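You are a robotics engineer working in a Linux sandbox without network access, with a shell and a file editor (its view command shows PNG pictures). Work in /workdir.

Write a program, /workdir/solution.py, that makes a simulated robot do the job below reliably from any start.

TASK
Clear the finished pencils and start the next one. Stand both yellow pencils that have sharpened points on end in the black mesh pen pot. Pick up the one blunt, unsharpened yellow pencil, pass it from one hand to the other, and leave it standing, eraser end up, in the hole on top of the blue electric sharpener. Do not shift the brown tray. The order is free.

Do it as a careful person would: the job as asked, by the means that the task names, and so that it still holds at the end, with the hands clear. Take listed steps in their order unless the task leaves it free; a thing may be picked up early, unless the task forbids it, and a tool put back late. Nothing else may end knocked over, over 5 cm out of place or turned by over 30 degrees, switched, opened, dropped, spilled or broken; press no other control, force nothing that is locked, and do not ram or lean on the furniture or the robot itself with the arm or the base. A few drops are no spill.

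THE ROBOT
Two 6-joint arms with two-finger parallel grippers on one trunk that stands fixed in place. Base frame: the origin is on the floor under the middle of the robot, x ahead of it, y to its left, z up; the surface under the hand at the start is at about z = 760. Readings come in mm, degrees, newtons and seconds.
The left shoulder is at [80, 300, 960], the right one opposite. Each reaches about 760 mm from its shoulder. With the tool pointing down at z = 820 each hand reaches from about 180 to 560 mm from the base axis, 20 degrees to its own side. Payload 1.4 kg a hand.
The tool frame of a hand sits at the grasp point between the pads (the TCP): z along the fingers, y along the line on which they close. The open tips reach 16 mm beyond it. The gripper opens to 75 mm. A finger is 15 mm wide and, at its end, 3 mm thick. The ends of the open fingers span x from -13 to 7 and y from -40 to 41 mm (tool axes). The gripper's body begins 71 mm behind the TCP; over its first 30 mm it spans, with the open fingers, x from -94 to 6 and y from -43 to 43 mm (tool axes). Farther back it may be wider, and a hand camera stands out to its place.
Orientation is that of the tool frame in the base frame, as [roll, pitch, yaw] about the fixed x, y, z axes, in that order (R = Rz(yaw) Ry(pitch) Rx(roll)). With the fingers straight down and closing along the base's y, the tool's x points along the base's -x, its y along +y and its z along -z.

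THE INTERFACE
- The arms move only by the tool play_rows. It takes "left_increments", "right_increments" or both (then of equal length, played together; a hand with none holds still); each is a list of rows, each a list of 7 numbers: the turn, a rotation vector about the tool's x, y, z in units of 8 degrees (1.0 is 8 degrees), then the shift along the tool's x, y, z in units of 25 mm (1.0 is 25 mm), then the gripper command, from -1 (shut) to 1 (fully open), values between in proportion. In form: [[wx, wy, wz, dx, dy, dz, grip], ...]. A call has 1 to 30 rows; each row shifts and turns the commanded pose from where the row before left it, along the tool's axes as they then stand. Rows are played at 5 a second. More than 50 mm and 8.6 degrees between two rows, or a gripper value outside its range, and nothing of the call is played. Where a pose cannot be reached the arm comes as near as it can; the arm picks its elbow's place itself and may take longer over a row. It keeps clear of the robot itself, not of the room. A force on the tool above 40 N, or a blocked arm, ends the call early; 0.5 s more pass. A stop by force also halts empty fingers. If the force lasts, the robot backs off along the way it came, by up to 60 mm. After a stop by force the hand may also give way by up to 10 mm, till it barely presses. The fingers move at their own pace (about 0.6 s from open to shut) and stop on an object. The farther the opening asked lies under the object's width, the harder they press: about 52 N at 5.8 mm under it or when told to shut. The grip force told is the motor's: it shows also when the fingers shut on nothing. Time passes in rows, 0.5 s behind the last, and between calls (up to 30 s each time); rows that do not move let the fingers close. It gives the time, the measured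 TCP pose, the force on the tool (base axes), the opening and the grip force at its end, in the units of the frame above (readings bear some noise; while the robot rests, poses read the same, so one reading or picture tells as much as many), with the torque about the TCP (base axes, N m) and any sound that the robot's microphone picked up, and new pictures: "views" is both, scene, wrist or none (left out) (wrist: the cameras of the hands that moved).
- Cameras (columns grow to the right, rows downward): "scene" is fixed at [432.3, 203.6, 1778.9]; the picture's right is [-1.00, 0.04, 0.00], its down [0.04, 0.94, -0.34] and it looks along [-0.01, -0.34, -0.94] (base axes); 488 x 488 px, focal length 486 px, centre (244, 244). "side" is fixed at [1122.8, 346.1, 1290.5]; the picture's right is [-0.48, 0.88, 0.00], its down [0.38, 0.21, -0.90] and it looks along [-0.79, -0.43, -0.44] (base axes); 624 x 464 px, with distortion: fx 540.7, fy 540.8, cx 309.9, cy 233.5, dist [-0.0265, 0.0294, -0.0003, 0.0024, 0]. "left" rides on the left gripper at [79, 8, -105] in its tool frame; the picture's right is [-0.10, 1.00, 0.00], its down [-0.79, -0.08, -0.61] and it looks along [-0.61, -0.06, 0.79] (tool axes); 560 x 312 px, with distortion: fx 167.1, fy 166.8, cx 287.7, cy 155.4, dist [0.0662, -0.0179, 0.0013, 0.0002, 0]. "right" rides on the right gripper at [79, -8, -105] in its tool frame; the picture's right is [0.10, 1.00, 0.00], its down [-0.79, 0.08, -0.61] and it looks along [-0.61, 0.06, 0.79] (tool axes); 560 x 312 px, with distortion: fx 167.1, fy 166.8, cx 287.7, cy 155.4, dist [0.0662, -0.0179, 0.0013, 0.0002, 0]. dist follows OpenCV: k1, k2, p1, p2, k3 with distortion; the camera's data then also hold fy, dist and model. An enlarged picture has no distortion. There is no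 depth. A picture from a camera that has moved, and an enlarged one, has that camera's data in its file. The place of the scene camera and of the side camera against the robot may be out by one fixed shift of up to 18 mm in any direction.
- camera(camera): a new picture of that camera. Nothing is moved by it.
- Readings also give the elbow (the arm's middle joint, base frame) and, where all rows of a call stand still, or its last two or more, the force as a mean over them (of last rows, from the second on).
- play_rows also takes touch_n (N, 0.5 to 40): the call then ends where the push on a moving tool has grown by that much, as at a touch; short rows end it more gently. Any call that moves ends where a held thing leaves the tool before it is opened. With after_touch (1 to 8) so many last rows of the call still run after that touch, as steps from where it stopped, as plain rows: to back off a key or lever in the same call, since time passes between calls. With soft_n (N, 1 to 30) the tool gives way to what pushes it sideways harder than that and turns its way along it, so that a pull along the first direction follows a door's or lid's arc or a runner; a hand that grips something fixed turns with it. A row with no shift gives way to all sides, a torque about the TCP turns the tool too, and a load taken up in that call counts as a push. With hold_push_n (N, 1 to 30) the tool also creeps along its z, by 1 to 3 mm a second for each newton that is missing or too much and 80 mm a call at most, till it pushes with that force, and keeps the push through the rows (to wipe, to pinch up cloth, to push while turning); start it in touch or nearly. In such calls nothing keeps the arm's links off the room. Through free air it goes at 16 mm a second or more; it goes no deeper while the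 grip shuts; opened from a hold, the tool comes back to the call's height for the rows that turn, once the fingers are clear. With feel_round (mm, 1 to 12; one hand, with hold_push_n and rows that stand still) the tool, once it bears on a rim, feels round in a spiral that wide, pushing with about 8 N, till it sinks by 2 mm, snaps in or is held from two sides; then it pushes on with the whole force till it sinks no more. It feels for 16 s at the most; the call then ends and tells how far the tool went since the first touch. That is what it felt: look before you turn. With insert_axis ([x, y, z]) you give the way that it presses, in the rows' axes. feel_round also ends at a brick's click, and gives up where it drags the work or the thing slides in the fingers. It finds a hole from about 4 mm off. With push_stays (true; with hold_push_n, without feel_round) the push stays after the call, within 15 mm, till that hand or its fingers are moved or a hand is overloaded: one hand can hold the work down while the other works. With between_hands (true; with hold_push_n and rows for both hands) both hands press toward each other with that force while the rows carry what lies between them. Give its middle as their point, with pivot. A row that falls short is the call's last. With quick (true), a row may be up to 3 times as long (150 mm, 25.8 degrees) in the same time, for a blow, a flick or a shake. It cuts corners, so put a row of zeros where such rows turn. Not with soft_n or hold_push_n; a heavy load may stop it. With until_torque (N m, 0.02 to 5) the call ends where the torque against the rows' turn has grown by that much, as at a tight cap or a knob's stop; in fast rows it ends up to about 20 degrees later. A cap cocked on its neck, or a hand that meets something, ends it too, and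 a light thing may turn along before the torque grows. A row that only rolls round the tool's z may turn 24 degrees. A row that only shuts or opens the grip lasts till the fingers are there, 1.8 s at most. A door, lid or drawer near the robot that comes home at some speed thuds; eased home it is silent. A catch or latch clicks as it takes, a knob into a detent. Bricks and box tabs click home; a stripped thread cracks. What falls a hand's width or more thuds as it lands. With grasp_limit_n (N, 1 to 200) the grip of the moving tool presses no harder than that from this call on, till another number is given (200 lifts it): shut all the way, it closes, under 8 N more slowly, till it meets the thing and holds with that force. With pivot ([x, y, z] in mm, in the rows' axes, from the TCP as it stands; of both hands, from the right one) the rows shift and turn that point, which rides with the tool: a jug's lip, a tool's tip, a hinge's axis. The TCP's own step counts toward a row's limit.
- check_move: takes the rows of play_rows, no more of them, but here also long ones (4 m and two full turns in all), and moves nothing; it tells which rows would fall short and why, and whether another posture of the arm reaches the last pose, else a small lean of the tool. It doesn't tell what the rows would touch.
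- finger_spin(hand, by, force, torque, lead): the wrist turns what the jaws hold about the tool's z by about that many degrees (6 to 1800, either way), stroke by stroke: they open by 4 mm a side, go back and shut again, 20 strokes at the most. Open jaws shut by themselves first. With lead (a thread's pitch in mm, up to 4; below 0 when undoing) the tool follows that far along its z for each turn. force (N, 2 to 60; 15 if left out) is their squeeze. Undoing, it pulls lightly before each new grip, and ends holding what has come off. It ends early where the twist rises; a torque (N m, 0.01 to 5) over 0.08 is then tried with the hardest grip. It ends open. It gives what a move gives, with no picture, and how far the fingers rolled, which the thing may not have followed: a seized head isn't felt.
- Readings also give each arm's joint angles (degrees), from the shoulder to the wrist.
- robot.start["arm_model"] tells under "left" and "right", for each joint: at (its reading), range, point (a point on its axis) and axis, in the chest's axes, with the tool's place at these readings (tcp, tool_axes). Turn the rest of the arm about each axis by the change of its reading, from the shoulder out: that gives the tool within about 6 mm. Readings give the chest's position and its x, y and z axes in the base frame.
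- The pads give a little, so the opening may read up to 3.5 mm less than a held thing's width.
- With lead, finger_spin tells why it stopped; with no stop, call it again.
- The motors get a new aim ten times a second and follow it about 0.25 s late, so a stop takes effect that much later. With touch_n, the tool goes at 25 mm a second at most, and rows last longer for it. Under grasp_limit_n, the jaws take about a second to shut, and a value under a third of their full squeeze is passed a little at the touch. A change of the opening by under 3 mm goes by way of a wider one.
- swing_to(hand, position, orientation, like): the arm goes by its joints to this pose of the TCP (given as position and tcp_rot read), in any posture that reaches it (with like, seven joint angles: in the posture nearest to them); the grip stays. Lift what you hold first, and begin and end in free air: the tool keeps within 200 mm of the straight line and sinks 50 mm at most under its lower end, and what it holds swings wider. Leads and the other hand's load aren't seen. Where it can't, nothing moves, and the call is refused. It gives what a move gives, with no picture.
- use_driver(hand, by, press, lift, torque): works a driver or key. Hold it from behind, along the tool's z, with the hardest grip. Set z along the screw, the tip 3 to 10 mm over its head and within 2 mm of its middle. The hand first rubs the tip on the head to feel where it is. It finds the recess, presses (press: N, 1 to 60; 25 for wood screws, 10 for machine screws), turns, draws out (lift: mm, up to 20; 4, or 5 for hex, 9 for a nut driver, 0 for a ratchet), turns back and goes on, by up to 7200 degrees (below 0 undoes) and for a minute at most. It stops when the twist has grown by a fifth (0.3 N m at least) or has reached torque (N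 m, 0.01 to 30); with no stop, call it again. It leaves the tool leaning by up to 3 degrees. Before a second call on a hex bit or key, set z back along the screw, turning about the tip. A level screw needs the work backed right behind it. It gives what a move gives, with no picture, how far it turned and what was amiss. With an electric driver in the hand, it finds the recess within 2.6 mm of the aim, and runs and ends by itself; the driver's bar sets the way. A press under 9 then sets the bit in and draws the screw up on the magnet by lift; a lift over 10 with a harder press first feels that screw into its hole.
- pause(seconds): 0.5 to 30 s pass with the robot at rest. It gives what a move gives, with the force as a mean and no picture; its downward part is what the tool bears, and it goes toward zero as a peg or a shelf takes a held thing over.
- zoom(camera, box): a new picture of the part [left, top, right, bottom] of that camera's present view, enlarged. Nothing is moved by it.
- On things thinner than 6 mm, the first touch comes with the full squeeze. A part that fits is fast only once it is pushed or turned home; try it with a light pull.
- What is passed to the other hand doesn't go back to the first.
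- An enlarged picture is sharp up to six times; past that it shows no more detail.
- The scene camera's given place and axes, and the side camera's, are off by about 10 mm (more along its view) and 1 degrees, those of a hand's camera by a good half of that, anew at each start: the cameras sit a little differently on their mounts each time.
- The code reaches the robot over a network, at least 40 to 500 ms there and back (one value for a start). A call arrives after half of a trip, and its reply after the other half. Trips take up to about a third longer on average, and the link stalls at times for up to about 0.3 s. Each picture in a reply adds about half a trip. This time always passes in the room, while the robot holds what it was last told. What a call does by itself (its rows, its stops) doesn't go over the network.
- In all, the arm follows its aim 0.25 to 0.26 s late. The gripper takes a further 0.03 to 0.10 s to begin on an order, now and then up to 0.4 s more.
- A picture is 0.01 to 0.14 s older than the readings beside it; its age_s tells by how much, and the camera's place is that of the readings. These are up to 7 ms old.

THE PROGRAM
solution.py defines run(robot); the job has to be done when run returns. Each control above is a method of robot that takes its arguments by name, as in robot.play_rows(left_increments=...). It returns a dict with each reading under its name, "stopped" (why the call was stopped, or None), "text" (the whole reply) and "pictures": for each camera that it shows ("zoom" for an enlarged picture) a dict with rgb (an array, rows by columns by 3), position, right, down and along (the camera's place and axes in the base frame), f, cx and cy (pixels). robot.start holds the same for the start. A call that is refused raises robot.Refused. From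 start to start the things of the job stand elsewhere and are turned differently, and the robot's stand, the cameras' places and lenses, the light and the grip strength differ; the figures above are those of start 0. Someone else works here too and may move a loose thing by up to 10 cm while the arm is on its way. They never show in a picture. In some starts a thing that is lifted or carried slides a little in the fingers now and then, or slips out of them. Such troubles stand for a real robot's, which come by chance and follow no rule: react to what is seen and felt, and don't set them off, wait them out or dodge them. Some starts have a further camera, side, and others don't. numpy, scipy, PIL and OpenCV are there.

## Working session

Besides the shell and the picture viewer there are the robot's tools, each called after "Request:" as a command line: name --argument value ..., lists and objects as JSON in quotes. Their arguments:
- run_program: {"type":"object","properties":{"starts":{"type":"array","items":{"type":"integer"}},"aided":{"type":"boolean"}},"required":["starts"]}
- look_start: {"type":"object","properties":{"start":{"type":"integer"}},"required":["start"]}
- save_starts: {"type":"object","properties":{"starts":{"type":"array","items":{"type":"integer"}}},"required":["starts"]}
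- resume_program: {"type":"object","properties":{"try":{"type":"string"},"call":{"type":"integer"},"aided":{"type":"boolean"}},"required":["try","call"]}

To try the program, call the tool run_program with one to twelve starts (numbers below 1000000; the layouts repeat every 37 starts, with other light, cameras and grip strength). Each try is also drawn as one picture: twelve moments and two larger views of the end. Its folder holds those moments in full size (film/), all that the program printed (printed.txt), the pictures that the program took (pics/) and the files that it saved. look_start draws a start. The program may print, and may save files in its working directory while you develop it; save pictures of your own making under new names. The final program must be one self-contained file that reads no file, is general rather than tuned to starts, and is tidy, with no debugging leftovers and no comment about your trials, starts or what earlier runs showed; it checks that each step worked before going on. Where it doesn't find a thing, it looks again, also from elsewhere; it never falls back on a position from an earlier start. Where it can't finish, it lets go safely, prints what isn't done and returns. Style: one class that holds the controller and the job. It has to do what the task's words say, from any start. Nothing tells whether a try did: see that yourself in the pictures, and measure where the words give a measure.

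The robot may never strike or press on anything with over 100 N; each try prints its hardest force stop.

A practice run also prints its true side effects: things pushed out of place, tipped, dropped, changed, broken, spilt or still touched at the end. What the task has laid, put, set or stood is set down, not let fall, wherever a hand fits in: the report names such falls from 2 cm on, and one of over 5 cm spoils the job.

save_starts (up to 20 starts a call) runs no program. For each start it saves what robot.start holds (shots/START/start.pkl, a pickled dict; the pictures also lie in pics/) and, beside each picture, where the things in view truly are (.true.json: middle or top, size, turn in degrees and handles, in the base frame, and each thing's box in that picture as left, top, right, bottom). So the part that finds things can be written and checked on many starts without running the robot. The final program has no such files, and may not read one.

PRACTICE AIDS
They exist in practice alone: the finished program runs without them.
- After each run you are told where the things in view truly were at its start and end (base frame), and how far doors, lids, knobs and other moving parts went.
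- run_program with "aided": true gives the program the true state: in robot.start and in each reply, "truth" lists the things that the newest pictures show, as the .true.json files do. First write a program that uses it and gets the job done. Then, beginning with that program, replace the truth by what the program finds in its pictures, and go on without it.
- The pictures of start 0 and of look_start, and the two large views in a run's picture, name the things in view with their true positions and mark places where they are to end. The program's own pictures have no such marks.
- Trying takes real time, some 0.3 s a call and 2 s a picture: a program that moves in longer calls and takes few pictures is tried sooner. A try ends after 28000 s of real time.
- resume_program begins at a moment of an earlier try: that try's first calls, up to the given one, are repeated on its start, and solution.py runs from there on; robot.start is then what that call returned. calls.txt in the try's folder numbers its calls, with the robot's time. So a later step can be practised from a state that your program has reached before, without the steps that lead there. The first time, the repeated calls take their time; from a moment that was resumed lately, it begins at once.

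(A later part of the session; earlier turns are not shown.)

```bash
cd /workdir; ls; wc -l src/*.py dev/*.py; ls runs
```

```text
__pycache__
build.sh
dev
pics
runs
shots
solution.py
src
src_old_1
start0
tools
view
   281 src/01_geometry.py
    99 src/02_pictures.py
   141 src/03_calibration.py
   348 src/04_finding.py
   270 src/05_planning.py
   575 src/06_control.py
    78 dev/base.py
    84 dev/debug.py
    22 dev/e1.py
    16 dev/e2.py
    27 dev/e3.py
    18 dev/e4.py
    34 dev/rec.py
    27 dev/resume.py
  2020 total
003_start0
004_start0
004_start37
005_start0
006_start10
006_start11
006_start16
006_start2
006_start22
006_start23
006_start31
006_start6
007_start0
008_start0
009_start0
010_start0
011_start0
012_start0
013_start101
013_start102
013_start103
013_start104
```

```bash
cd /workdir; cat src/06_control.py
```

```text
# ----------------------------------------------------------------- the job

ROUNDS = 14
HOLE_TRIALS = np.array([(0, 0, 0), (-1.2, 0, 0), (1.2, 0, 0), (0, 0, 0), (0, 1.6, 0), (0, -1.6, 0), (-2, 1.5, 0), (2, 0, 0), (-2, -1.5, 0)])


class PencilJob:
    """The controller and the job. A step that goes wrong raises RuntimeError; the job then looks again."""

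    def __init__(self, robot):
        self.robot, self.now = robot, robot.start
        self.arms = {hand: make_arm(hand, USUAL_ERRORS) for hand in SIDE}
        self.aim = {hand: self.read_pose(hand) for hand in SIDE}
        self.slack = dict.fromkeys(SIDE, 0.0)
        self.opening = dict.fromkeys(SIDE, FULL_OPENING)
        self.way_out = {}
        self.lenses, self.scene_error, self.tour_views = {}, np.eye(4), []
        self.obstacles = [disc(np.zeros(2), 2000, DESK + SHARPENER_HEIGHT)]
        self.pot = self.sharpener = self.seated = self.held = self.taker = None
        self.lying, self.potted = [], []
        self.times_laid = 0

    # ------------------------------------------------------------ readings

    def read_pose(self, hand):
        R = Rotation.from_euler("xyz", self.now[hand + "_tcp_rot"], degrees=True).as_matrix()
        return pose(R, self.now[hand + "_position"])

    def read_joints(self, hand):
        return joints_for(NOMINAL[hand], self.read_pose(hand))

    def take_readings(self, reply):
        """Keeps a reply's readings, and the side of its play that each first joint now rests on."""
        before = {hand: self.read_joints(hand)[0] for hand in SIDE}
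        self.now = reply
        for hand in SIDE:
            self.slack[hand] = np.clip(self.slack[hand] - (self.read_joints(hand)[0] - before[hand]) / USUAL_ERRORS[PLAY][0], -1, 1)

    def joints(self, hand):
        """The true joint angles."""
        q = self.read_joints(hand)
        return q + joint_errors(self.arms[hand], q, self.slack[hand])

    def tool(self, hand):
        return forward(self.arms[hand], self.joints(hand))

    def posture(self, hand):
        return self.arms[hand], self.joints(hand), self.now[hand + "_grip_width"]

    def grips_pencil(self, hand):
        return 2.5 < self.now[hand + "_grip_width"] < 10

    def carries(self, hand):
        return self.held is not None and self.held.hand == hand

    def held_ends(self):
        return apply(self.tool(self.held.hand) @ self.held.grip, SHAFT)

    def standing(self):
        return self.potted + [self.seated] * (self.seated is not None)

    def room(self, hand=None, without=None, more=()):
        """All that is known to be in the way; for one hand, the other arm and its load too."""
        obstacles = self.obstacles + [disc(shape, radius, shape[2]) for shape, radius in
                                      ((self.pot, POT_RADIUS), (self.sharpener, SHARPENER_RADIUS)) if shape is not None]
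        pencils = [pencil.ends for pencil in self.lying if pencil is not without] + self.standing()
        if hand and self.carries(OTHER[hand]):
            pencils.append(self.held_ends())
        arm = [arm_cloud(*self.posture(OTHER[hand]))] if hand else []
        return make_room(obstacles, [*(points_along(ends, 25) for ends in pencils), *arm, *more])

    # -------------------------------------------------------------- motion

    def send(self, hand, aims):
        """Plays commanded poses, and checks that the arm went free and that a held pencil is still there."""
        aims = np.vstack([straight_path(A, B, 48, 8.4) for A, B in zip([self.aim[hand], *aims], aims)])
        for first in range(0, len(aims), 30):
            poses = np.array([self.aim[hand], *aims[first:first + 30]])
            steps = inverse(poses[:-1]) @ poses[1:]
            rows = np.c_[turn_vector(steps[:, :3, :3]) / 8, steps[:, :3, 3] / 25, np.full(len(steps), 2 * self.opening[hand] / FULL_OPENING - 1)]
            self.take_readings(self.robot.play_rows(**{hand + "_increments": rows.tolist()}))
            self.aim[hand] = self.read_pose(hand) if self.now["stopped"] else poses[-1]
            if self.held is not None and not self.grips_pencil(self.held.hand):
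                self.held = None
                raise RuntimeError("the pencil has slipped out of the fingers")
            if self.now["stopped"]:
                raise RuntimeError(f"the {hand} arm was stopped: {self.now['stopped']}")

    def play(self, hand, path):
        """Runs an arm along true joint angles, leading each joint by its friction."""
        before = self.read_joints(hand)
        lead = joints_for(NOMINAL[hand], self.aim[hand]) - before
        slack, last, aims = self.slack[hand], self.joints(hand)[0], []
        for true in path:
            if abs(true[0] - last) > 0.04:
                slack, last = -np.sign(true[0] - last), true[0]
            q = true - joint_errors(self.arms[hand], true, slack)
            lead, before = np.where(np.abs(q - before) > 0.04, np.sign(q - before) * FRICTION, lead + before - q), q
            aims.append(forward(NOMINAL[hand], q + lead))
        self.send(hand, aims + aims[-1:] * 2)

    def line(self, hand, goal, step=15.0):
        self.play(hand, joints_for(self.arms[hand], straight_path(self.tool(hand), goal, step)))

    def steer(self, hand, goal, step, gain=1.0):
        """Moves the aim on by what the hand lacks of a pose nearby, so that each joint keeps the lead it has."""
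        misses = joints_for(self.arms[hand], straight_path(self.tool(hand), goal, step)) - self.joints(hand)
        self.send(hand, forward(NOMINAL[hand], joints_for(NOMINAL[hand], self.aim[hand]) + gain * misses))

    def glide(self, hand, goal, way, step):
        """Steers to a pose along a direction, step by step; False if the hand gets stuck before it.

        The arm is soft, so a few steps against something press on it only lightly.
        """
        left = [(goal - self.tool(hand))[:3, 3] @ way]
        while left[-1] > 0.5:
            if (len(left) > 5 and left[-6] - left[-1] < step) or len(left) > 60:
                return False
            self.steer(hand, shifted(goal, -max(left[-1] - step, 0) * way), 0.7 * step, 0.8)
            left.append((goal - self.tool(hand))[:3, 3] @ way)
        return True

    def try_travel(self, hand, goal):
        """Goes round all that is in the way to true joint angles; False if there is no such route."""
        load = apply(self.held.grip, points_along(SHAFT, 16)) if self.carries(hand) else np.zeros((0, 3))
        room = self.room(hand)
        for margin in (ROUTE_MARGIN, ROUTE_MARGIN / 2):
            if (path := find_route(self.arms[hand], room, self.joints(hand), goal, load, margin)) is not None:
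                self.play(hand, path)
                return True
        return False

    def travel(self, hand, goal):
        if not self.try_travel(hand, joints_for(self.arms[hand], goal)):
            raise RuntimeError(f"there is no free way for the {hand} arm")

    def park(self, *hands):
        """Takes arms out of the way; one that the other blocks goes second."""
        def parked(hand):
            return np.abs(self.joints(hand) - mirrored(hand, PARK)).max() < 4

        for hand in hands * 2:
            if not parked(hand):
                self.try_travel(hand, mirrored(hand, PARK))
        if not all(map(parked, hands)):
            raise RuntimeError("an arm has no free way back")

    def set_opening(self, hand, width):
        self.opening[hand] = width
        self.send(hand, [self.aim[hand]] * 4)

    def withdraw(self, hand):
        """Leaves a tight place by its planned way out, with the fingers open unless they carry the pencil."""
        if not self.carries(hand) and self.opening[hand] < OPENING:
            self.set_opening(hand, OPENING)
        if hand in self.way_out:
            self.line(hand, self.way_out.pop(hand), 10.0)

    def release(self, hand, way_out):
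        self.held, self.way_out[hand] = None, way_out
        self.withdraw(hand)

    # ------------------------------------------------------------ pictures

    def placed(self, camera, picture):
        """A picture as a view, with its camera's true pose."""
        view = make_view(camera, picture)
        if camera in SIDE:
            view.q, view.slack, view.tool = self.read_joints(camera), self.slack[camera], self.tool(camera)
            view.T = hand_camera_pose(self.arms[camera], view)
        else:
            view.T = self.scene_error @ view.given
        view.free = free_depth(view, [self.posture(hand) for hand in SIDE])
        return view

    def picture(self, camera):
        return self.placed(camera, self.robot.camera(camera=camera)["pictures"][camera])

    def close_up(self, camera, points, margin=30.0):
        """An enlarged view of points and their surroundings, as far as the camera has them in its picture."""
        view = SimpleNamespace(**vars(self.lenses[camera]))
        if camera in SIDE:
            view.T = self.tool(camera) @ inverse(view.tool) @ view.T
        size = np.array(view.grey.shape[::-1])
        uv = pixels(view, (points[:, None] + margin * np.vstack([np.eye(3), -np.eye(3)])).reshape(-1, 3))
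        uv = uv[((uv >= 0) & (uv < size)).all(1)]
        if not len(uv) or np.ptp(uv, axis=0).min() < 10:
            return self.picture(camera)
        box = [*np.floor(uv.min(0)), *np.ceil(uv.max(0))]
        return self.placed(camera, self.robot.zoom(camera=camera, box=[int(b) for b in box])["pictures"]["zoom"])

    def look_at(self, targets, earlier, keep_clear=(), margin=30.0):
        """Takes a free hand's camera to where it best shows a row of targets; returns its enlarged view, if any, in a list."""
        choices = [(merit, hand, q) for hand in SIDE if not self.carries(hand) for merit, q in
                   plan_views(self.arms[hand], self.room(hand, more=keep_clear), self.lenses[hand], targets, earlier)]
        for merit, hand, q in sorted(choices, key=lambda choice: -choice[0])[:6]:
            if merit > 0 and self.try_travel(hand, q):
                return [self.close_up(hand, targets, margin)]
        return []

    def search(self, find, targets, views, least=2, **options):
        """Adds hand views of the targets, at least so many and four at most, until `find` makes something of them; else None."""
        for count in range(5):
            if count:
                views = views + self.look_at(targets, views[-2:], **options)
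            if count >= least and (found := find(views)) is not None:
                return found
        return None

    def tour(self):
        views = []
        for hand in SIDE:
            for q in TOUR:
                self.play(hand, joint_path(self.arms[hand], self.joints(hand), mirrored(hand, q)))
                views.append(self.picture(hand))
            self.play(hand, joint_path(self.arms[hand], self.joints(hand), mirrored(hand, PARK)))
        return views

    def calibrate(self):
        """Raises and parks both arms, then finds the errors of arms and cameras from a tour of pictures."""
        for hand in SIDE:
            self.line(hand, shifted(self.tool(hand), 90 * Z), 25.0)
            self.opening[hand] = OPENING
            self.play(hand, joint_path(self.arms[hand], self.joints(hand), mirrored(hand, PARK)))
        views = [self.picture("scene"), *self.tour()]
        arms, poses, agreeing = calibrate(views)
        if agreeing[0] < 10 or np.median(agreeing) < 15:
            raise RuntimeError("the cameras could not be calibrated")
        for view, T in zip(views, poses):
            view.T = T
        rise = level_error(views)
        for view in views:
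            view.T = shifted(view.T, rise * Z)
        for arm in arms.values():
            arm.base = shifted(arm.base, rise * Z)
        self.arms, self.scene_error, self.tour_views = arms, views[0].T @ inverse(views[0].given), views[1:]
        self.lenses = {camera: self.picture(camera) for camera in ("scene", *SIDE)}

    # ------------------------------------------------------------- looking

    def find_shape(self, scene, others, known, guess_in, spread):
        """The pot's rim or the sharpener's panel: where it was if it still shows there, else wherever it shows now."""
        def fit(guess, views, spread):
            shape, share = fit_outline([self.close_up("scene", guess[None, :3], 70), *views], guess, spread, 5.0)
            return shape if share > 0.35 else None

        if known is not None and (shape := fit(known, [], spread * KEEP_SIZE)) is not None:
            return shape
        for view in [scene, *others[::4]]:
            guess = guess_in(view)
            for views in [others] * bool(others) + [[]] if guess is not None else []:
                if (shape := fit(guess, views, spread if views else spread * KEEP_SIZE)) is not None:
                    return shape
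        return None

    def still_there(self, pencil):
        ends = follow_pencil([self.close_up("scene", pencil.ends)], pencil.ends, pencil.blunt, (8, 8, 0.1), 6.0)
        return ends is not None and norm(ends - pencil.ends).max() < 4

    def find_lying(self, view, others):
        """Adds the pencils that a view shows lying and that are not yet known."""
        stripes = yellow_stripes(view)
        close = [self.close_up("scene", stripe, 50) if view.camera == "scene" else view for stripe in stripes]
        for stripe, first in zip(stripes, close):
            known = [at_height(view, ends, stripe[0, 2]) for ends in [pencil.ends for pencil in self.lying] + self.standing()]
            if not self.missing() or any((distance_to_segment(points_along(stripe, 10), ends) < 9).mean() > 0.45 for ends in known):
                continue
            pencil = lying_pencil(first, stripe, others) or self.search(lambda views: lying_pencil(first, stripe, views[1:]),
                                                                         points_along(stripe, 6), [first])
            if pencil and not any(norm(end[:2] - self.pot[:2]) < POT_RADIUS and end[2] < self.pot[2] - 10 for end in pencil.ends):
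                self.lying.append(pencil)

    def check_pot(self):
        """Finds the pencils that stand in the pot."""
        rim = self.pot[:3]
        self.obstacles.append(disc(rim, 100, DESK + PENCIL_LENGTH))
        self.park(*SIDE)
        targets = np.vstack([rim, ring_points(rim + 50 * Z, 75, 8), rim + 80 * Z])
        views = [self.close_up("scene", targets)]
        for _ in range(2):
            views += self.look_at(targets, views)
        self.potted = potted_pencils(views, rim)
        self.obstacles.pop()

    def check_sharpener(self):
        """Finds whether the blunt pencil stands in the sharpener."""
        hole = self.sharpener[:3]
        self.obstacles.append(disc(hole, 15, hole[2] + PENCIL_LENGTH - HOLE_DEPTH))
        self.park(*SIDE)
        self.seated = self.search(lambda views: seated_pencil(views, hole), hole + np.outer(np.linspace(10, 140, 8), Z), [])
        self.obstacles.pop()

    def missing(self):
        return len(self.lying) + len(self.standing()) + (self.held is not None) < 3

    def look_round(self):
        """Finds anew where the pot, the sharpener and the pencils are; what the scene camera misses, the hands look for."""
        for hand in SIDE:
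            self.withdraw(hand)
        self.park(*SIDE)
        scene, others, self.tour_views = self.picture("scene"), self.tour_views, []
        pot = self.find_shape(scene, others, self.pot, pot_guess, POT_SPREAD)
        sharpener = self.find_shape(scene, others, self.sharpener, sharpener_guess, PANEL_SPREAD)
        if pot is None or sharpener is None:
            self.tour_views = self.look_from_above()
            raise RuntimeError("the pot or the sharpener is not to be seen")
        pot_moved = self.pot is not None and norm(pot[:3] - self.pot[:3]) > 5
        sharpener_moved = self.sharpener is not None and norm(sharpener[:3] - self.sharpener[:3]) > 5
        self.pot, self.sharpener = pot, sharpener
        self.obstacles = fixed_obstacles(scene, [pencil_of(stripe, False) for stripe in yellow_stripes(scene)])
        self.lying = [pencil for pencil in self.lying if self.still_there(pencil)]
        if pot_moved and self.potted:
            self.check_pot()
        if sharpener_moved and self.seated is not None:
            self.check_sharpener()
        self.park(*SIDE)
        self.find_lying(scene, others)
        for look in (self.check_pot, self.check_sharpener):
            if self.missing():
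                look()
        if self.missing():
            views = self.look_from_above()
            for view in views:
                if self.missing():
                    self.find_lying(view, [other for other in views if other is not view])
        self.park(*SIDE)

    def look_from_above(self):
        """Hand views of the whole desk, from those postures of the tour that can be reached."""
        views = []
        for hand in SIDE:
            self.park(*SIDE)
            for q in TOUR[1::2]:
                if arm_clearance(self.arms[hand], self.room(), forward(self.arms[hand], mirrored(hand, q))) > ROUTE_MARGIN:
                    views += [self.picture(hand)] if self.try_travel(hand, mirrored(hand, q)) else []
        return views

    def measure_grip(self, views):
        """Sets the held pencil's grip right by views of it; returns its ends, or None if they don't show it."""
        held, tool = self.held, self.tool(self.held.hand)
        ends = held_pencil(views, tool, self.held_ends(), held.blunt)
        if ends is not None:
            held.grip = inverse(tool) @ frame(direction(ends), (tool @ held.grip)[:3, 1], ends[1])
        return ends

    # ------------------------------------------------------------ choosing

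    def grip_uses(self, blunt):
        """For each hand, how well each grip of the table serves the pencil's next step."""
        room, grips = self.room(), make_grip(GRIP_AT, GRIP_TILT, GRIP_FLIP, 7.0)

        def rate(plan, wanted):
            return {hand: np.array([plan(self.arms[hand], grip)[1] if want else -np.inf for grip, want in zip(grips, wanted)]) for hand in SIDE}

        if not blunt:
            frames = pot_frames(self.pot[:3], self.potted)
            return rate(lambda arm, grip: plan_potting(arm, room, grip, *frames, 200), GRIP_AT > 110)
        seating = rate(lambda arm, grip: plan_seating(arm, room, grip, self.sharpener[:3]), GRIP_AT > 60)
        apart = np.abs(GRIP_AT[:, None] - GRIP_AT) >= HANDS_APART
        uses = {hand: np.where(apart, seating[OTHER[hand]], -np.inf).max(1) for hand in SIDE}
        return {self.taker: seating[self.taker], OTHER[self.taker]: uses[OTHER[self.taker]] - 40} if self.taker else uses

    def choose_pick(self, pencil):
        """The best grasp; and the spots where the pencil may be laid first, if no grasp serves its next step well."""
        room, uses = self.room(without=pencil), self.grip_uses(pencil.blunt)
        picks = [pick for hand in SIDE for pick in possible_picks(self.arms[hand], room, pencil.ends, not pencil.blunt)]
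        choices = [(pick.merit + uses[pick.hand][pick.index], pick, None) for pick in picks]
        if max((choice[0] for choice in choices), default=-np.inf) < 4 - 10 * self.times_laid:
            spots = laying_spots(self.arms, room, uses, not pencil.blunt)
            for pick in sorted(picks, key=lambda pick: 0.03 * abs(GRIP_AT[pick.index] - 95) - pick.merit)[:12]:
                detour = 70 if pencil.blunt and self.taker == OTHER[pick.hand] else 22
                choices.append((pick.merit + plan_laying(self.arms[pick.hand], room, pick.grip, *spots)[1] - detour, pick, spots))
        merit, *choice = max(choices, key=lambda choice: choice[0], default=[-np.inf])
        if merit == -np.inf:
            raise RuntimeError("a pencil lies where no hand can grasp it")
        return choice

    # --------------------------------------------------------------- steps

    def pick_up(self, pencil):
        pick, spots = self.choose_pick(pencil)
        hand, arm, flat = pick.hand, self.arms[pick.hand], lies_flat(pencil.ends)
        self.travel(hand, hover(arm, lying_frame(pick.ends) @ pick.roll @ inverse(pick.grip)))
        views = [self.close_up(camera, points_along(pick.ends, 12)) for camera in (hand, "scene")]
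        ends = follow_pencil(views, pick.ends, pencil.blunt, (8, 8, 0.3 if flat else 1.0), 10.0)
        self.lying = [other for other in self.lying if other is not pencil]
        if ends is None or norm(ends - pick.ends).max() > 10:
            raise RuntimeError("the pencil is no longer where it was seen")
        grasp = lying_frame(ends) @ pick.roll @ inverse(pick.grip)
        way = unit((grasp - hover(arm, grasp))[:3, 3])
        self.way_out[hand] = hover(arm, grasp)
        self.line(hand, hover(arm, grasp, 24), 8.0)
        self.glide(hand, shifted(grasp, 4 * flat * way), way, 2.5)
        self.set_opening(hand, 0.0)
        if not self.grips_pencil(hand):
            raise RuntimeError("the fingers missed the pencil")
        self.held = SimpleNamespace(hand=hand, grip=pick.grip, blunt=pencil.blunt, spots=spots)
        if pencil.blunt and hand != self.taker:
            self.taker = None
        self.withdraw(hand)

    def sweep(self, poses):
        """The room that the carrying arm needs at these poses."""
        arm = self.arms[self.held.hand]
        return [arm_cloud(arm, joints_for(arm, T), OPENING) for T in poses]

    def bring(self, plan):
        """Carries the pencil to the first pose of a plan, until pictures show that it sits in the fingers as planned.

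        Returns the plan's poses, set right for the measured grip; or None if there is no plan for that grip.
        """
        held = self.held
        for _ in range(4):
            self.park(OTHER[held.hand])
            planned = held.grip
            if (poses := plan(planned)) is None:
                return None
            self.travel(held.hand, poses[0])
            targets = points_along(self.held_ends(), 12)
            if self.search(self.measure_grip, targets, [self.close_up("scene", targets, 60)], 1, keep_clear=self.sweep(poses), margin=50) is None:
                raise RuntimeError("the held pencil is not to be seen")
            if norm(apply(held.grip, SHAFT) - apply(planned, SHAFT)).max() < 8:
                return [T @ planned @ inverse(held.grip) for T in poses]
        raise RuntimeError("the pencil keeps sliding in the fingers")

    def lay_down(self):
        """Lays the held pencil on free desk, where it can be grasped in a way that serves better."""
        held, room = self.held, self.room()
        spots = held.spots or laying_spots(self.arms, room, self.grip_uses(held.blunt), not held.blunt)
        if (poses := self.bring(lambda grip: plan_laying(self.arms[held.hand], room, grip, *spots)[0])) is None:
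            raise RuntimeError("there is no place to lay the pencil")
        over, down = poses
        self.way_out[held.hand] = over
        self.line(held.hand, shifted(down, 10 * Z), 8.0)
        self.glide(held.hand, down, -Z, 2.5)
        self.lying.append(SimpleNamespace(ends=self.held_ends() * [1, 1, 0] + (DESK + PENCIL_RADIUS) * Z, blunt=held.blunt))
        self.times_laid += 1
        self.release(held.hand, over)

    def put_in_pot(self):
        hand, room, frames = self.held.hand, self.room(), pot_frames(self.pot[:3], self.potted)
        if (poses := self.bring(lambda grip: plan_potting(self.arms[hand], room, grip, *frames)[0])) is None:
            return self.lay_down()

        def find_pot(views):
            pot, share = fit_outline(views, self.pot, SHIFT_ONLY)
            return pot if share > 0.3 else None

        rim = np.vstack([self.pot[:3], ring_points(self.pot[:3], POT_RADIUS, 8), self.pot[:3] + Z])
        pot = self.search(find_pot, rim, [self.close_up(camera, rim) for camera in ("scene", OTHER[hand])], 0, keep_clear=self.sweep(poses))
        if pot is None:
            raise RuntimeError("the pot is no longer where it was seen")
        over, down, back = shifted(np.array(poses), (pot - self.pot)[:3] * [1, 1, 0])
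        self.way_out[hand] = over
        self.line(hand, over)
        self.line(hand, down, 6.0)
        self.release(hand, back)
        self.times_laid = 0
        self.check_pot()

    def hand_over(self):
        """Passes the held pencil to the other hand, in a grip that suits the sharpener."""
        held, room = self.held, self.room()
        giver, taker = held.hand, OTHER[held.hand]
        grips = make_grip(GRIP_AT, GRIP_TILT, GRIP_FLIP, GRIP_DEPTH)
        merits = np.array([plan_seating(self.arms[taker], room, grip, self.sharpener[:3])[1] for grip in grips])
        meeting = SimpleNamespace()

        def plan(grip):
            apart = np.abs(GRIP_AT - (grip[:3, 3] - PAD) @ grip[:3, 0])
            merit = np.where(apart > HANDS_APART - 15, merits + 0.2 * np.minimum(apart, HANDS_APART) - tilt_cost(False), -np.inf)
            for k in np.argsort(-merit)[:min(6, np.isfinite(merit).sum())]:
                if found := plan_meeting(self.arms[giver], self.arms[taker], room, grip, grips[k]):
                    meeting.grip, meeting.roll = grips[k], spin(X, found[1])
                    return [found[0]]
            return None

        def take_pose(back):
            T = self.tool(giver) @ held.grip @ meeting.roll @ inverse(meeting.grip)
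            return shifted(T, -back * T[:3, 2])

        if self.bring(plan) is None:
            return self.lay_down()
        self.travel(taker, take_pose(60))
        expected = self.held_ends()
        ends = self.measure_grip([self.close_up(camera, points_along(expected, 12)) for camera in ("scene", *SIDE)])
        if ends is None or norm(ends - expected).max() > 10:
            raise RuntimeError("the held pencil is no longer where it was seen")
        self.way_out[taker] = take_pose(60)
        self.line(taker, take_pose(28), 8.0)
        self.glide(taker, take_pose(0), take_pose(0)[:3, 2], 3.0)
        self.set_opening(taker, 0.0)
        if not self.grips_pencil(taker):
            raise RuntimeError("the second hand missed the pencil")
        del self.way_out[taker]
        held.hand, held.grip, self.taker = taker, meeting.grip, taker
        self.way_out[giver] = shifted(self.tool(giver), -60 * self.tool(giver)[:3, 2])
        self.withdraw(giver)

    def put_in_sharpener(self):
        held, room, hole = self.held, self.room(), self.sharpener[:3]
        hand = held.hand
        if (poses := self.bring(lambda grip: plan_seating(self.arms[hand], room, grip, hole)[0])) is None:
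            return self.lay_down()
        across, keep_clear = (poses[0] @ held.grip)[:3, 1], self.sweep(poses)

        def upright(point):
            return frame(-Z, across, point) @ inverse(held.grip)

        def find_hole(views):
            panel, share = fit_outline(views, self.sharpener, SHIFT_ONLY, 3.0)
            return panel[:3] if len(views) > 1 and share > 0.5 and self.measure_grip(views) is not None else None

        targets = np.vstack([hole, ring_points(hole, 45, 6), hole + np.outer(np.linspace(20, 90, 5), Z)])
        for attempt, miss in enumerate(HOLE_TRIALS):
            self.line(hand, upright(hole + 16 * Z), 4.0)
            if attempt % 3 == 0:
                hole = self.search(find_hole, targets, [], keep_clear=keep_clear, margin=15)
                if hole is None or angle_between(direction(self.held_ends()), -Z) > 5:
                    raise RuntimeError("pencil and sharpener are no longer as they were seen")
            self.way_out[hand] = upright(hole + miss + 25 * Z)
            if self.glide(hand, upright(hole + miss - 11 * Z), -Z, 1.8):
                self.steer(hand, upright(self.held_ends()[1] * [1, 1, 0] + (hole[2] - HOLE_DEPTH) * Z), 2.0)
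                if self.held_ends()[1, 2] < hole[2] - HOLE_DEPTH + 9:
                    self.release(hand, shifted(self.tool(hand), -55 * self.tool(hand)[:3, 2]))
                    return self.check_sharpener()
            self.line(hand, shifted(self.tool(hand), (hole[2] + 25 - self.held_ends()[1, 2]) * Z), 4.0)
        raise RuntimeError("the pencil does not go into the sharpener")

    def next_step(self):
        """Takes one pencil a stage further; the blunt one comes last, as it will stand in the way."""
        if self.held is None:
            if not self.lying:
                raise RuntimeError("a pencil is not to be seen")
            self.pick_up(min(self.lying, key=lambda pencil: (pencil.blunt, pencil.ends[:, 2].max())))
        if self.held.spots:
            self.lay_down()
        elif not self.held.blunt:
            self.put_in_pot()
        else:
            if self.held.hand != self.taker:
                self.hand_over()
            if self.held is not None:
                self.put_in_sharpener()

    def left_to_do(self):
        return (["a sharpened pencil is not in the pot"] * (2 - len(self.potted))
                + ["the blunt pencil is not in the sharpener"] * (self.seated is None))

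    def attempt(self, step):
        """Runs a step and tells whether it worked."""
        try:
            step()
        except (RuntimeError, self.robot.Refused) as trouble:
            print(f"Trouble: {trouble}.")
            return False
        return True

    def run(self):
        if any(self.attempt(self.calibrate) for _ in range(2)):
            for _ in range(ROUNDS):
                if self.attempt(self.look_round):
                    if not self.left_to_do():
                        break
                    self.attempt(self.next_step)
        for hand in SIDE:
            self.attempt(lambda: self.withdraw(hand))
        if self.held is not None:
            self.attempt(self.lay_down)
        self.attempt(lambda: self.park(*SIDE))
        print("Not done: " + "; ".join(self.left_to_do()) + "." if self.left_to_do() else "Done.")


def run(robot):
    PencilJob(robot).run()
```

```bash
cd /workdir; cat src/01_geometry.py src/02_pictures.py
```

```text
"""Stand the sharpened pencils in the pen pot and the blunt one in the sharpener.

The robot first calibrates its arms and cameras from a tour of hand pictures,
so that all that follows works in one true frame (mm, degrees). Then it looks
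at the desk, moves one pencil, and looks again, until nothing is left to do.
Poses are 4 x 4 matrices; a pencil is the pair of its ends, eraser first.
"""
from itertools import product
from types import SimpleNamespace

import cv2
import numpy as np
from scipy import ndimage
from scipy.optimize import least_squares
from scipy.sparse.csgraph import dijkstra
from scipy.spatial import cKDTree
from scipy.spatial.transform import Rotation

# The robot. Joints: azimuth, shoulder, elbow, wrist pitch, wrist yaw, roll.
SIDE = {"left": 1, "right": -1}
OTHER = {"left": "right", "right": "left"}
UPPER_ARM, FOREARM, WRIST_LINK, SHOULDER_OUT = 264.0, 252.24, 74.0, 20.0
WRIST_IN_TOOL = np.array([-44.0, 0.0, -166.3])
JOINT_LOW = np.array([-100.0, -80.0, 10.0, -68.0, -80.0, -111.0])
JOINT_HIGH = np.array([100.0, 110.0, 152.0, 96.0, 80.0, 111.0])
FRICTION = np.array([0.19, 0.55, 0.5, 0.32, 0.26, 0.34])
FULL_OPENING, OPENING = 75.0, 20.0
TRUNK_FRONT = 160.0
FINGER_TIP = 16.0
PAD = np.array([-3.0, 0.0, 8.0])

# Postures of the right arm: clear of the work, and a tour high over the desk that turns every joint.
PARK = (-40, -5, 75, 70, 0, 0)
TOUR = [(-11, -29, 121, 51, -8, -100), (23, -12, 122, 24, 28, -93), (56, 20, 85, 80, 50, -89), (25, 43, 40, 87, 36, -95),
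        (27, 36, 55, 54, -5, -97), (16, 45, 29, 87, -12, -84), (37, 42, 26, 82, 8, -54), (65, -2, 107, 81, 48, -11),
        (14, 35, 45, 79, 12, 89), (39, 42, 38, 74, 6, 78), (-1, -3, 111, 31, -10, 98), (22, -33, 116, 54, -21, 97),
        (-18, 19, 85, 83, -46, 71), (-24, 41, 46, 87, -53, 92), (9, 51, 32, 76, -53, 89), (3, 36, 60, 87, -54, 62)]

# An arm's errors, six of each kind, with their usual values and spreads.
OFFSET, MOUNT, BASE, SAG, PLAY = (slice(6 * k, 6 * k + 6) for k in range(5))
USUAL_ERRORS = np.array([[0, 0.55, -0.3, 0.9, 0, 0.5], [0, 0, 0, 0, 0, 0], [0.3, -1.2, 0, 5, -1, -2],
                         [0, 0.045, 0.13, 0.22, 0.33, 0], [0.12, 0, 0, 0.07, 0.15, 0]]).ravel()
ERROR_SPREAD = np.array([[0.45, 0.45, 0.9, 2.2, 2.2, 2.2], [0.35, 0.35, 0.35, 4.5, 4.5, 4.5], [0.3, 0.35, 1e-3, 5.5, 3.5, 3.5],
                         [1e-3, 0.015, 0.08, 0.12, 0.2, 1e-3], [0.03, 1e-3, 1e-3, 0.05, 0.06, 1e-3]]).ravel()

# The desk and the things on it; heights are over the desk.
WORK_AREA = ((200.0, 960.0), (-560.0, 560.0))
CELL = 2.0
DESK = 760.0
PENCIL_LENGTH, PENCIL_RADIUS, BARE_END = 190.0, 3.7, 21.0
POT_RADIUS, POT_HEIGHT, POT_FLOOR = 41.6, 95.0, 4.0
SHARPENER_RADIUS, SHARPENER_HEIGHT, HOLE_DEPTH = 60.0, 161.0, 48.0
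PANEL = (29.6, 23.6, 11.2)
CLUTTER_HEIGHT, TRAY_HEIGHT, PUNCH_HEIGHT = 26.0, 58.0, 102.0
TRAY_SIZE, PUNCH_SIZE = np.array([279.0, 150.0]), np.array([115.0, 105.0])

X, Y, Z = np.eye(3)


# ---------------------------------------------------------------- geometry

def norm(v):
    return np.linalg.norm(v, axis=-1)


def unit(v):
    return v / np.maximum(norm(v), 1e-12)[..., None]


def turn(axis, degrees):
    v = np.asarray(axis, float) * np.asarray(degrees, float)[..., None]
    return Rotation.from_rotvec(v.reshape(-1, 3), degrees=True).as_matrix().reshape(*v.shape, 3)


def turn_vector(R):
    return Rotation.from_matrix(R).as_rotvec(degrees=True)


def pose(R, p):
    T = np.zeros(np.broadcast_shapes(np.shape(R)[:-2], np.shape(p)[:-1]) + (4, 4))
    T[..., :3, :3], T[..., :3, 3], T[..., 3, 3] = R, p, 1
    return T


def spin(axis, degrees):
    return pose(turn(axis, degrees), np.zeros(3))


def small_pose(v):
    return pose(turn(v[:3], 1.0), v[3:6])


def frame(x, y, origin):
    """The pose with this x axis, and its y axis as near to `y` as can be."""
    x = unit(x)
    z = unit(np.cross(x, y))
    return pose(np.stack(np.broadcast_arrays(x, np.cross(z, x), z), -1), origin)


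def inverse(T):
    return np.linalg.inv(T)


def apply(T, points):
    points = np.asarray(points, float)
    if points.ndim == 1:
        return T[..., :3, :3] @ points + T[..., :3, 3]
    return points @ np.swapaxes(T[..., :3, :3], -1, -2) + T[..., None, :3, 3]


def shifted(T, shift):
    return pose(T[..., :3, :3], T[..., :3, 3] + shift)


def heading(degrees):
    a = np.radians(degrees)
    return np.stack([np.cos(a), np.sin(a), np.zeros_like(a)], -1)


def azimuth(v):
    return np.degrees(np.arctan2(v[..., 1], v[..., 0]))


def angle_between(a, b):
    return np.degrees(np.arccos(np.clip((unit(a) * unit(b)).sum(-1), -1, 1)))


def combinations(*values):
    """One array for each list of values; together they run through all combinations."""
    return [a.ravel().astype(float) for a in np.meshgrid(*values, indexing="ij")]


def direction(ends):
    return unit(ends[..., 1, :] - ends[..., 0, :])


def length(ends):
    return norm(ends[1] - ends[0])


def points_along(ends, count):
    return np.linspace(ends[..., 0, :], ends[..., 1, :], count, axis=-2)


def distance_to_segment(points, ends):
    along = np.clip((points - ends[0]) @ direction(ends), 0, length(ends))
    return norm(points - ends[0] - along[..., None] * direction(ends))


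def straight_path(A, B, step, angle=5.0):
    """Poses from A (left out) to B, at most `step` mm and `angle` degrees apart."""
    w, d = turn_vector(A[:3, :3].T @ B[:3, :3]), B[:3, 3] - A[:3, 3]
    share = np.linspace(0, 1, int(max(norm(d) / step, norm(w) / angle)) + 2)[1:]
    return pose(A[:3, :3] @ turn(w, share), A[:3, 3] + d * share[:, None])


# -------------------------------------------------------------- kinematics

def make_arm(hand, errors):
    """An arm's model: its errors, its base's true pose, and its usual joint errors."""
    base = pose(np.eye(3), [60.0, 300.0 * SIDE[hand], 960.0]) @ small_pose(errors[BASE])
    return SimpleNamespace(hand=hand, errors=errors, base=base, offsets=errors[OFFSET] + errors[SAG] * [0, 8, 5, 0.8, 0, 0])


NOMINAL = {hand: make_arm(hand, np.zeros(30)) for hand in SIDE}


def mirrored(hand, q):
    """Joint angles of the right arm, carried over to this one."""
    return np.array(q, float) * (1 if hand == "right" else np.array([-1, 1, 1, 1, -1, -1]))


def arm_chain(arm, q):
    """The tool's pose, and a point and the axis of every joint."""
    R = arm.base[:3, :3] @ turn(Z, q[..., 0])
    up, across = R[..., 2], R[..., 1]
    points = [arm.base[:3, 3] + out * R[..., 0] for out in (0, SHOULDER_OUT)]
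    for joint, length in ((1, UPPER_ARM), (2, FOREARM), (3, WRIST_LINK)):
        R = R @ turn(Y, q[..., joint])
        points.append(points[-1] + length * R[..., 2])
    yaw_axis = R[..., 0]
    R = R @ turn(X, q[..., 4]) @ turn(Z, q[..., 5])
    axes = [up, across, across, across, yaw_axis, R[..., 2]]
    return pose(R, points[-1] - R @ WRIST_IN_TOOL), np.stack(points + points[-1:], -2), np.stack(axes, -2)


def forward(arm, q):
    return arm_chain(arm, q)[0]


def joints_for(arm, T):
    """Elbow-up joint angles for a tool pose; a straight elbow where it is too far."""
    T = inverse(arm.base) @ T
    wrist = apply(T, WRIST_IN_TOOL)
    M = turn(Z, -azimuth(wrist)) @ T[..., :3, :3]
    pitch = np.arctan2(M[..., 0, 2], M[..., 2, 2])
    pitch = pitch + 2 * np.pi * (pitch < -0.5)
    out = norm(wrist[..., :2]) - SHOULDER_OUT - WRIST_LINK * np.sin(pitch)
    up = wrist[..., 2] - WRIST_LINK * np.cos(pitch)
    bend = np.arccos(np.clip((out**2 + up**2 - UPPER_ARM**2 - FOREARM**2) / (2 * UPPER_ARM * FOREARM), -1, 1))
    lean = np.arctan2(out, up) - np.arctan2(FOREARM * np.sin(bend), UPPER_ARM + FOREARM * np.cos(bend))
    yaw, roll = np.arcsin(np.clip(-M[..., 1, 2], -1, 1)), np.arctan2(M[..., 1, 0], M[..., 1, 1])
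    return np.degrees(np.stack([np.radians(azimuth(wrist)), lean, bend, pitch - lean - bend, yaw, roll], -1))


def joint_room(arm, T):
    """Degrees left to the nearest joint limit at a pose, where a straight elbow counts half; below zero out of reach."""
    q = joints_for(arm, T) - arm.offsets
    return np.minimum((q - JOINT_LOW) * [1, 1, 0.5, 1, 1, 1], JOINT_HIGH - q).min(-1)


def joint_loads(arm, q, slack):
    """Rough holding torques (N m), which bend the joints, and the side of its play that each joint rests on."""
    _, points, axes = arm_chain(arm, q)
    centres = np.array([(points[1] + points[2]) / 2, (points[2] + points[3]) / 2, points[4], points[4] + 60 * axes[5]])
    weights = np.array([1.2, 0.9, 0.4, 1.1]) * 9.81e-3
    torques = np.zeros(6)
    for j in range(1, 5):
        lever = weights[j - 1:] @ (centres[j - 1:] - points[j])
        torques[j] = lever[0] * axes[j, 1] - lever[1] * axes[j, 0]
    return torques, np.r_[slack, np.tanh(torques[1:] / 0.1)]


def joint_errors(arm, q, slack):
    """True joint angles less the read ones."""
    torques, sides = joint_loads(arm, q, slack)
    return arm.errors[OFFSET] + arm.errors[SAG] * torques + arm.errors[PLAY] * sides


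def joint_path(arm, start, goal):
    """Joint angles from start (left out) to goal, in steps that fit a row."""
    n = int(np.abs(goal - start).max() / 5) + 1
    while True:
        path = np.linspace(start, goal, n + 1)
        poses = forward(arm, path)
        steps = inverse(poses[:-1]) @ poses[1:]
        excess = max(norm(steps[:, :3, 3]).max() / 34, norm(turn_vector(steps[:, :3, :3])).max() / 5.5)
        if excess <= 1:
            return path[1:]
        n = int(n * excess) + 1


# ------------------------------------------------------- the robot's shape

def box_points(low, high, step):
    """A grid of points on the surface of a box."""
    points = np.stack(combinations(*(np.linspace(a, b, int((b - a) / step) + 2) for a, b in zip(low, high))), -1)
    return points[((points == low) | (points == high)).any(1)]


def ring_points(centre, radius, count):
    """Points of a level circle."""
    return np.asarray(centre)[..., None, :] + radius * heading(np.arange(count) * 360 / count)


FINGER = np.array([(x, y, z) for z, back, thickness in ((16, -13, 3), (8, -20, 4), (0, -27, 6), (-10, -35, 8), (-28, -50, 15),
                                                        (-40, -67, 22), (-53, -98, 33), (-66, -98, 33))
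                   for x in np.linspace(back, 7, int((7 - back) / 12) + 2) for y in (0, thickness)])
PALM = box_points((-94, -43, -100), (6, 43, -66), 20)
MOTOR = ring_points([(-44, 0, z) for z in range(-195, -100, 20)], 31, 8).reshape(-1, 3)
CAMERA_BODY = np.vstack([box_points((68, -24, -138), (108, 24, -98), 15), box_points((-15, -10, -127), (74, 10, -115), 20)])
LINK_RADIUS = 40.0


def finger_points(opening):
    finger = FINGER + opening / 2 * Y
    return [finger, finger * [1, -1, 1]]


def hand_points(opening):
    return np.vstack([*finger_points(opening), PALM, MOTOR, CAMERA_BODY])


def link_segments(arm, q):
    """The middle lines of upper arm, forearm, wrist link and the wrist's motor."""
    _, points, axes = arm_chain(arm, q)
    motor_end = points[..., 4:5, :] - 70 * axes[..., 4:5, :]
    line = np.concatenate([points[..., 1:5, :], motor_end], -2)
    return np.stack([line[..., :-1, :], line[..., 1:, :]], -2)


# ---------------------------------------------------------------- pictures

FAR = 3000.0


def make_view(camera, picture):
    """A picture with its lens and the camera's pose as the robot gives it."""
    axes = Rotation.from_matrix(np.column_stack([picture["right"], picture["down"], picture["along"]]))
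    given = pose(axes.as_matrix(), picture["position"])
    K = np.array([[picture["f"], 0, picture["cx"] - 0.5], [0, picture.get("fy", picture["f"]), picture["cy"] - 0.5], [0, 0, 1]])
    rgb = np.ascontiguousarray(picture["rgb"][..., :3])
    return SimpleNamespace(camera=camera, rgb=rgb, K=K, dist=np.array(picture.get("dist", np.zeros(5)), float), given=given, T=given,
                           grey=rgb.mean(2, dtype=np.float32), yellow=rgb @ np.float32([-0.5, 1.5, -1.3]))


def pixels(view, points):
    """Where points of the room lie in a picture; far outside it if they are behind the camera."""
    local = apply(inverse(view.T), points)
    flat = np.clip(local[..., :2] / np.maximum(local[..., 2:], 1e-3), -50, 50)
    r2 = np.minimum((flat**2).sum(-1, keepdims=True), 4.0)
    k1, k2, p1, p2, _ = view.dist
    flat = flat * (1 + k1 * r2 + k2 * r2**2 + 2 * (flat @ [p2, p1])[..., None]) + r2 * [p2, p1]
    return flat * view.K[[0, 1], [0, 1]] + view.K[:2, 2]


def camera_rays(view, uv):
    uv = np.asarray(uv, float)
    flat = cv2.undistortPointsIter(uv.reshape(-1, 1, 2), view.K, view.dist, None, None, (cv2.TERM_CRITERIA_COUNT, 20, 0))
    return np.c_[flat[:, 0], np.ones(len(flat))].reshape(*uv.shape[:-1], 3)


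def eye(view):
    return view.T[:3, 3]


def rays(view, uv):
    return unit(camera_rays(view, uv)) @ view.T[:3, :3].T


def at_height(view, points, height):
    """Points slid along their lines of sight to another height."""
    sight = points - eye(view)
    return eye(view) + sight * ((height - eye(view)[2]) / np.minimum(sight[..., 2], -1e-3))[..., None]


def sample(image, uv, outside=None):
    """An image's values at fractional pixels; beyond its border `outside`, or else the border's own."""
    flat = np.asarray(uv, np.float32).reshape(-1, 2)
    table = np.resize(flat, (len(flat) // 1024 + 1, 1024, 2))
    border = cv2.BORDER_REPLICATE if outside is None else cv2.BORDER_CONSTANT
    values = cv2.remap(image, table, None, cv2.INTER_LINEAR, borderMode=border, borderValue=outside or 0)
    return values.reshape(-1, *image.shape[2:])[:len(flat)].reshape(*np.shape(uv)[:-1], *image.shape[2:])


def depths(view, points):
    return (points - eye(view)) @ view.T[:3, 2]


def visible(view, points):
    """Whether points lie in a picture, with no part of the robot in front of them."""
    return sample(view.free, pixels(view, points), -FAR) > np.abs(depths(view, points))


def free_depth(view, postures):
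    """How far each pixel sees before it may meet an arm; a posture is an arm with its joint angles and opening."""
    corners, parts = box_points([-0.8 * LINK_RADIUS] * 3, [0.8 * LINK_RADIUS] * 3, 100), []
    for arm, q, opening in postures:
        shape = [apply(forward(arm, q), part) for part in (*finger_points(opening), PALM, MOTOR, CAMERA_BODY)]
        shape += [(ends[:, None] + corners).reshape(-1, 3) for ends in link_segments(arm, q)]
        parts += [part[depths(view, part) > 20] for part in (shape[:3] if arm.hand == view.camera else shape)]
    free = np.full(view.grey.shape, FAR, np.float32)
    for part in sorted(filter(len, parts), key=lambda part: -depths(view, part).min()):
        depth, hull = depths(view, part), cv2.convexHull(pixels(view, part).astype(np.int32))
        cv2.fillPoly(free, [hull], depth.min() - 10)
        cv2.polylines(free, [hull], True, depth.min() - 10, int(7 * view.K[0, 0] / np.median(depth)) + 1)
    return free


def desk_grid(height):
    """Points of a level plane over the work area, laid out as a picture seen from above."""
    x, y = np.meshgrid(*(np.arange(low, high, CELL) for low, high in WORK_AREA), indexing="ij")
    return np.dstack([x, y, np.full(x.shape, DESK + height)])


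def grid_cells(points):
    """The cells of the desk grid under points, as indices."""
    return tuple(np.clip(np.rint((points[..., k] - low) / CELL), 0, (high - low) / CELL - 1).astype(int)
                 for k, (low, high) in enumerate(WORK_AREA))


def meeting_points(origins, directions, owner, count):
    """For each group of rays, the point nearest to them all."""
    across = np.eye(3) - directions[:, :, None] * directions[:, None, :]
    A, b = np.tile(1e-9 * np.eye(3), (count, 1, 1)), np.zeros((count, 3, 1))
    np.add.at(A, owner, across)
    np.add.at(b, owner, across @ origins[:, :, None])
    return np.linalg.solve(A, b)[:, :, 0]
```

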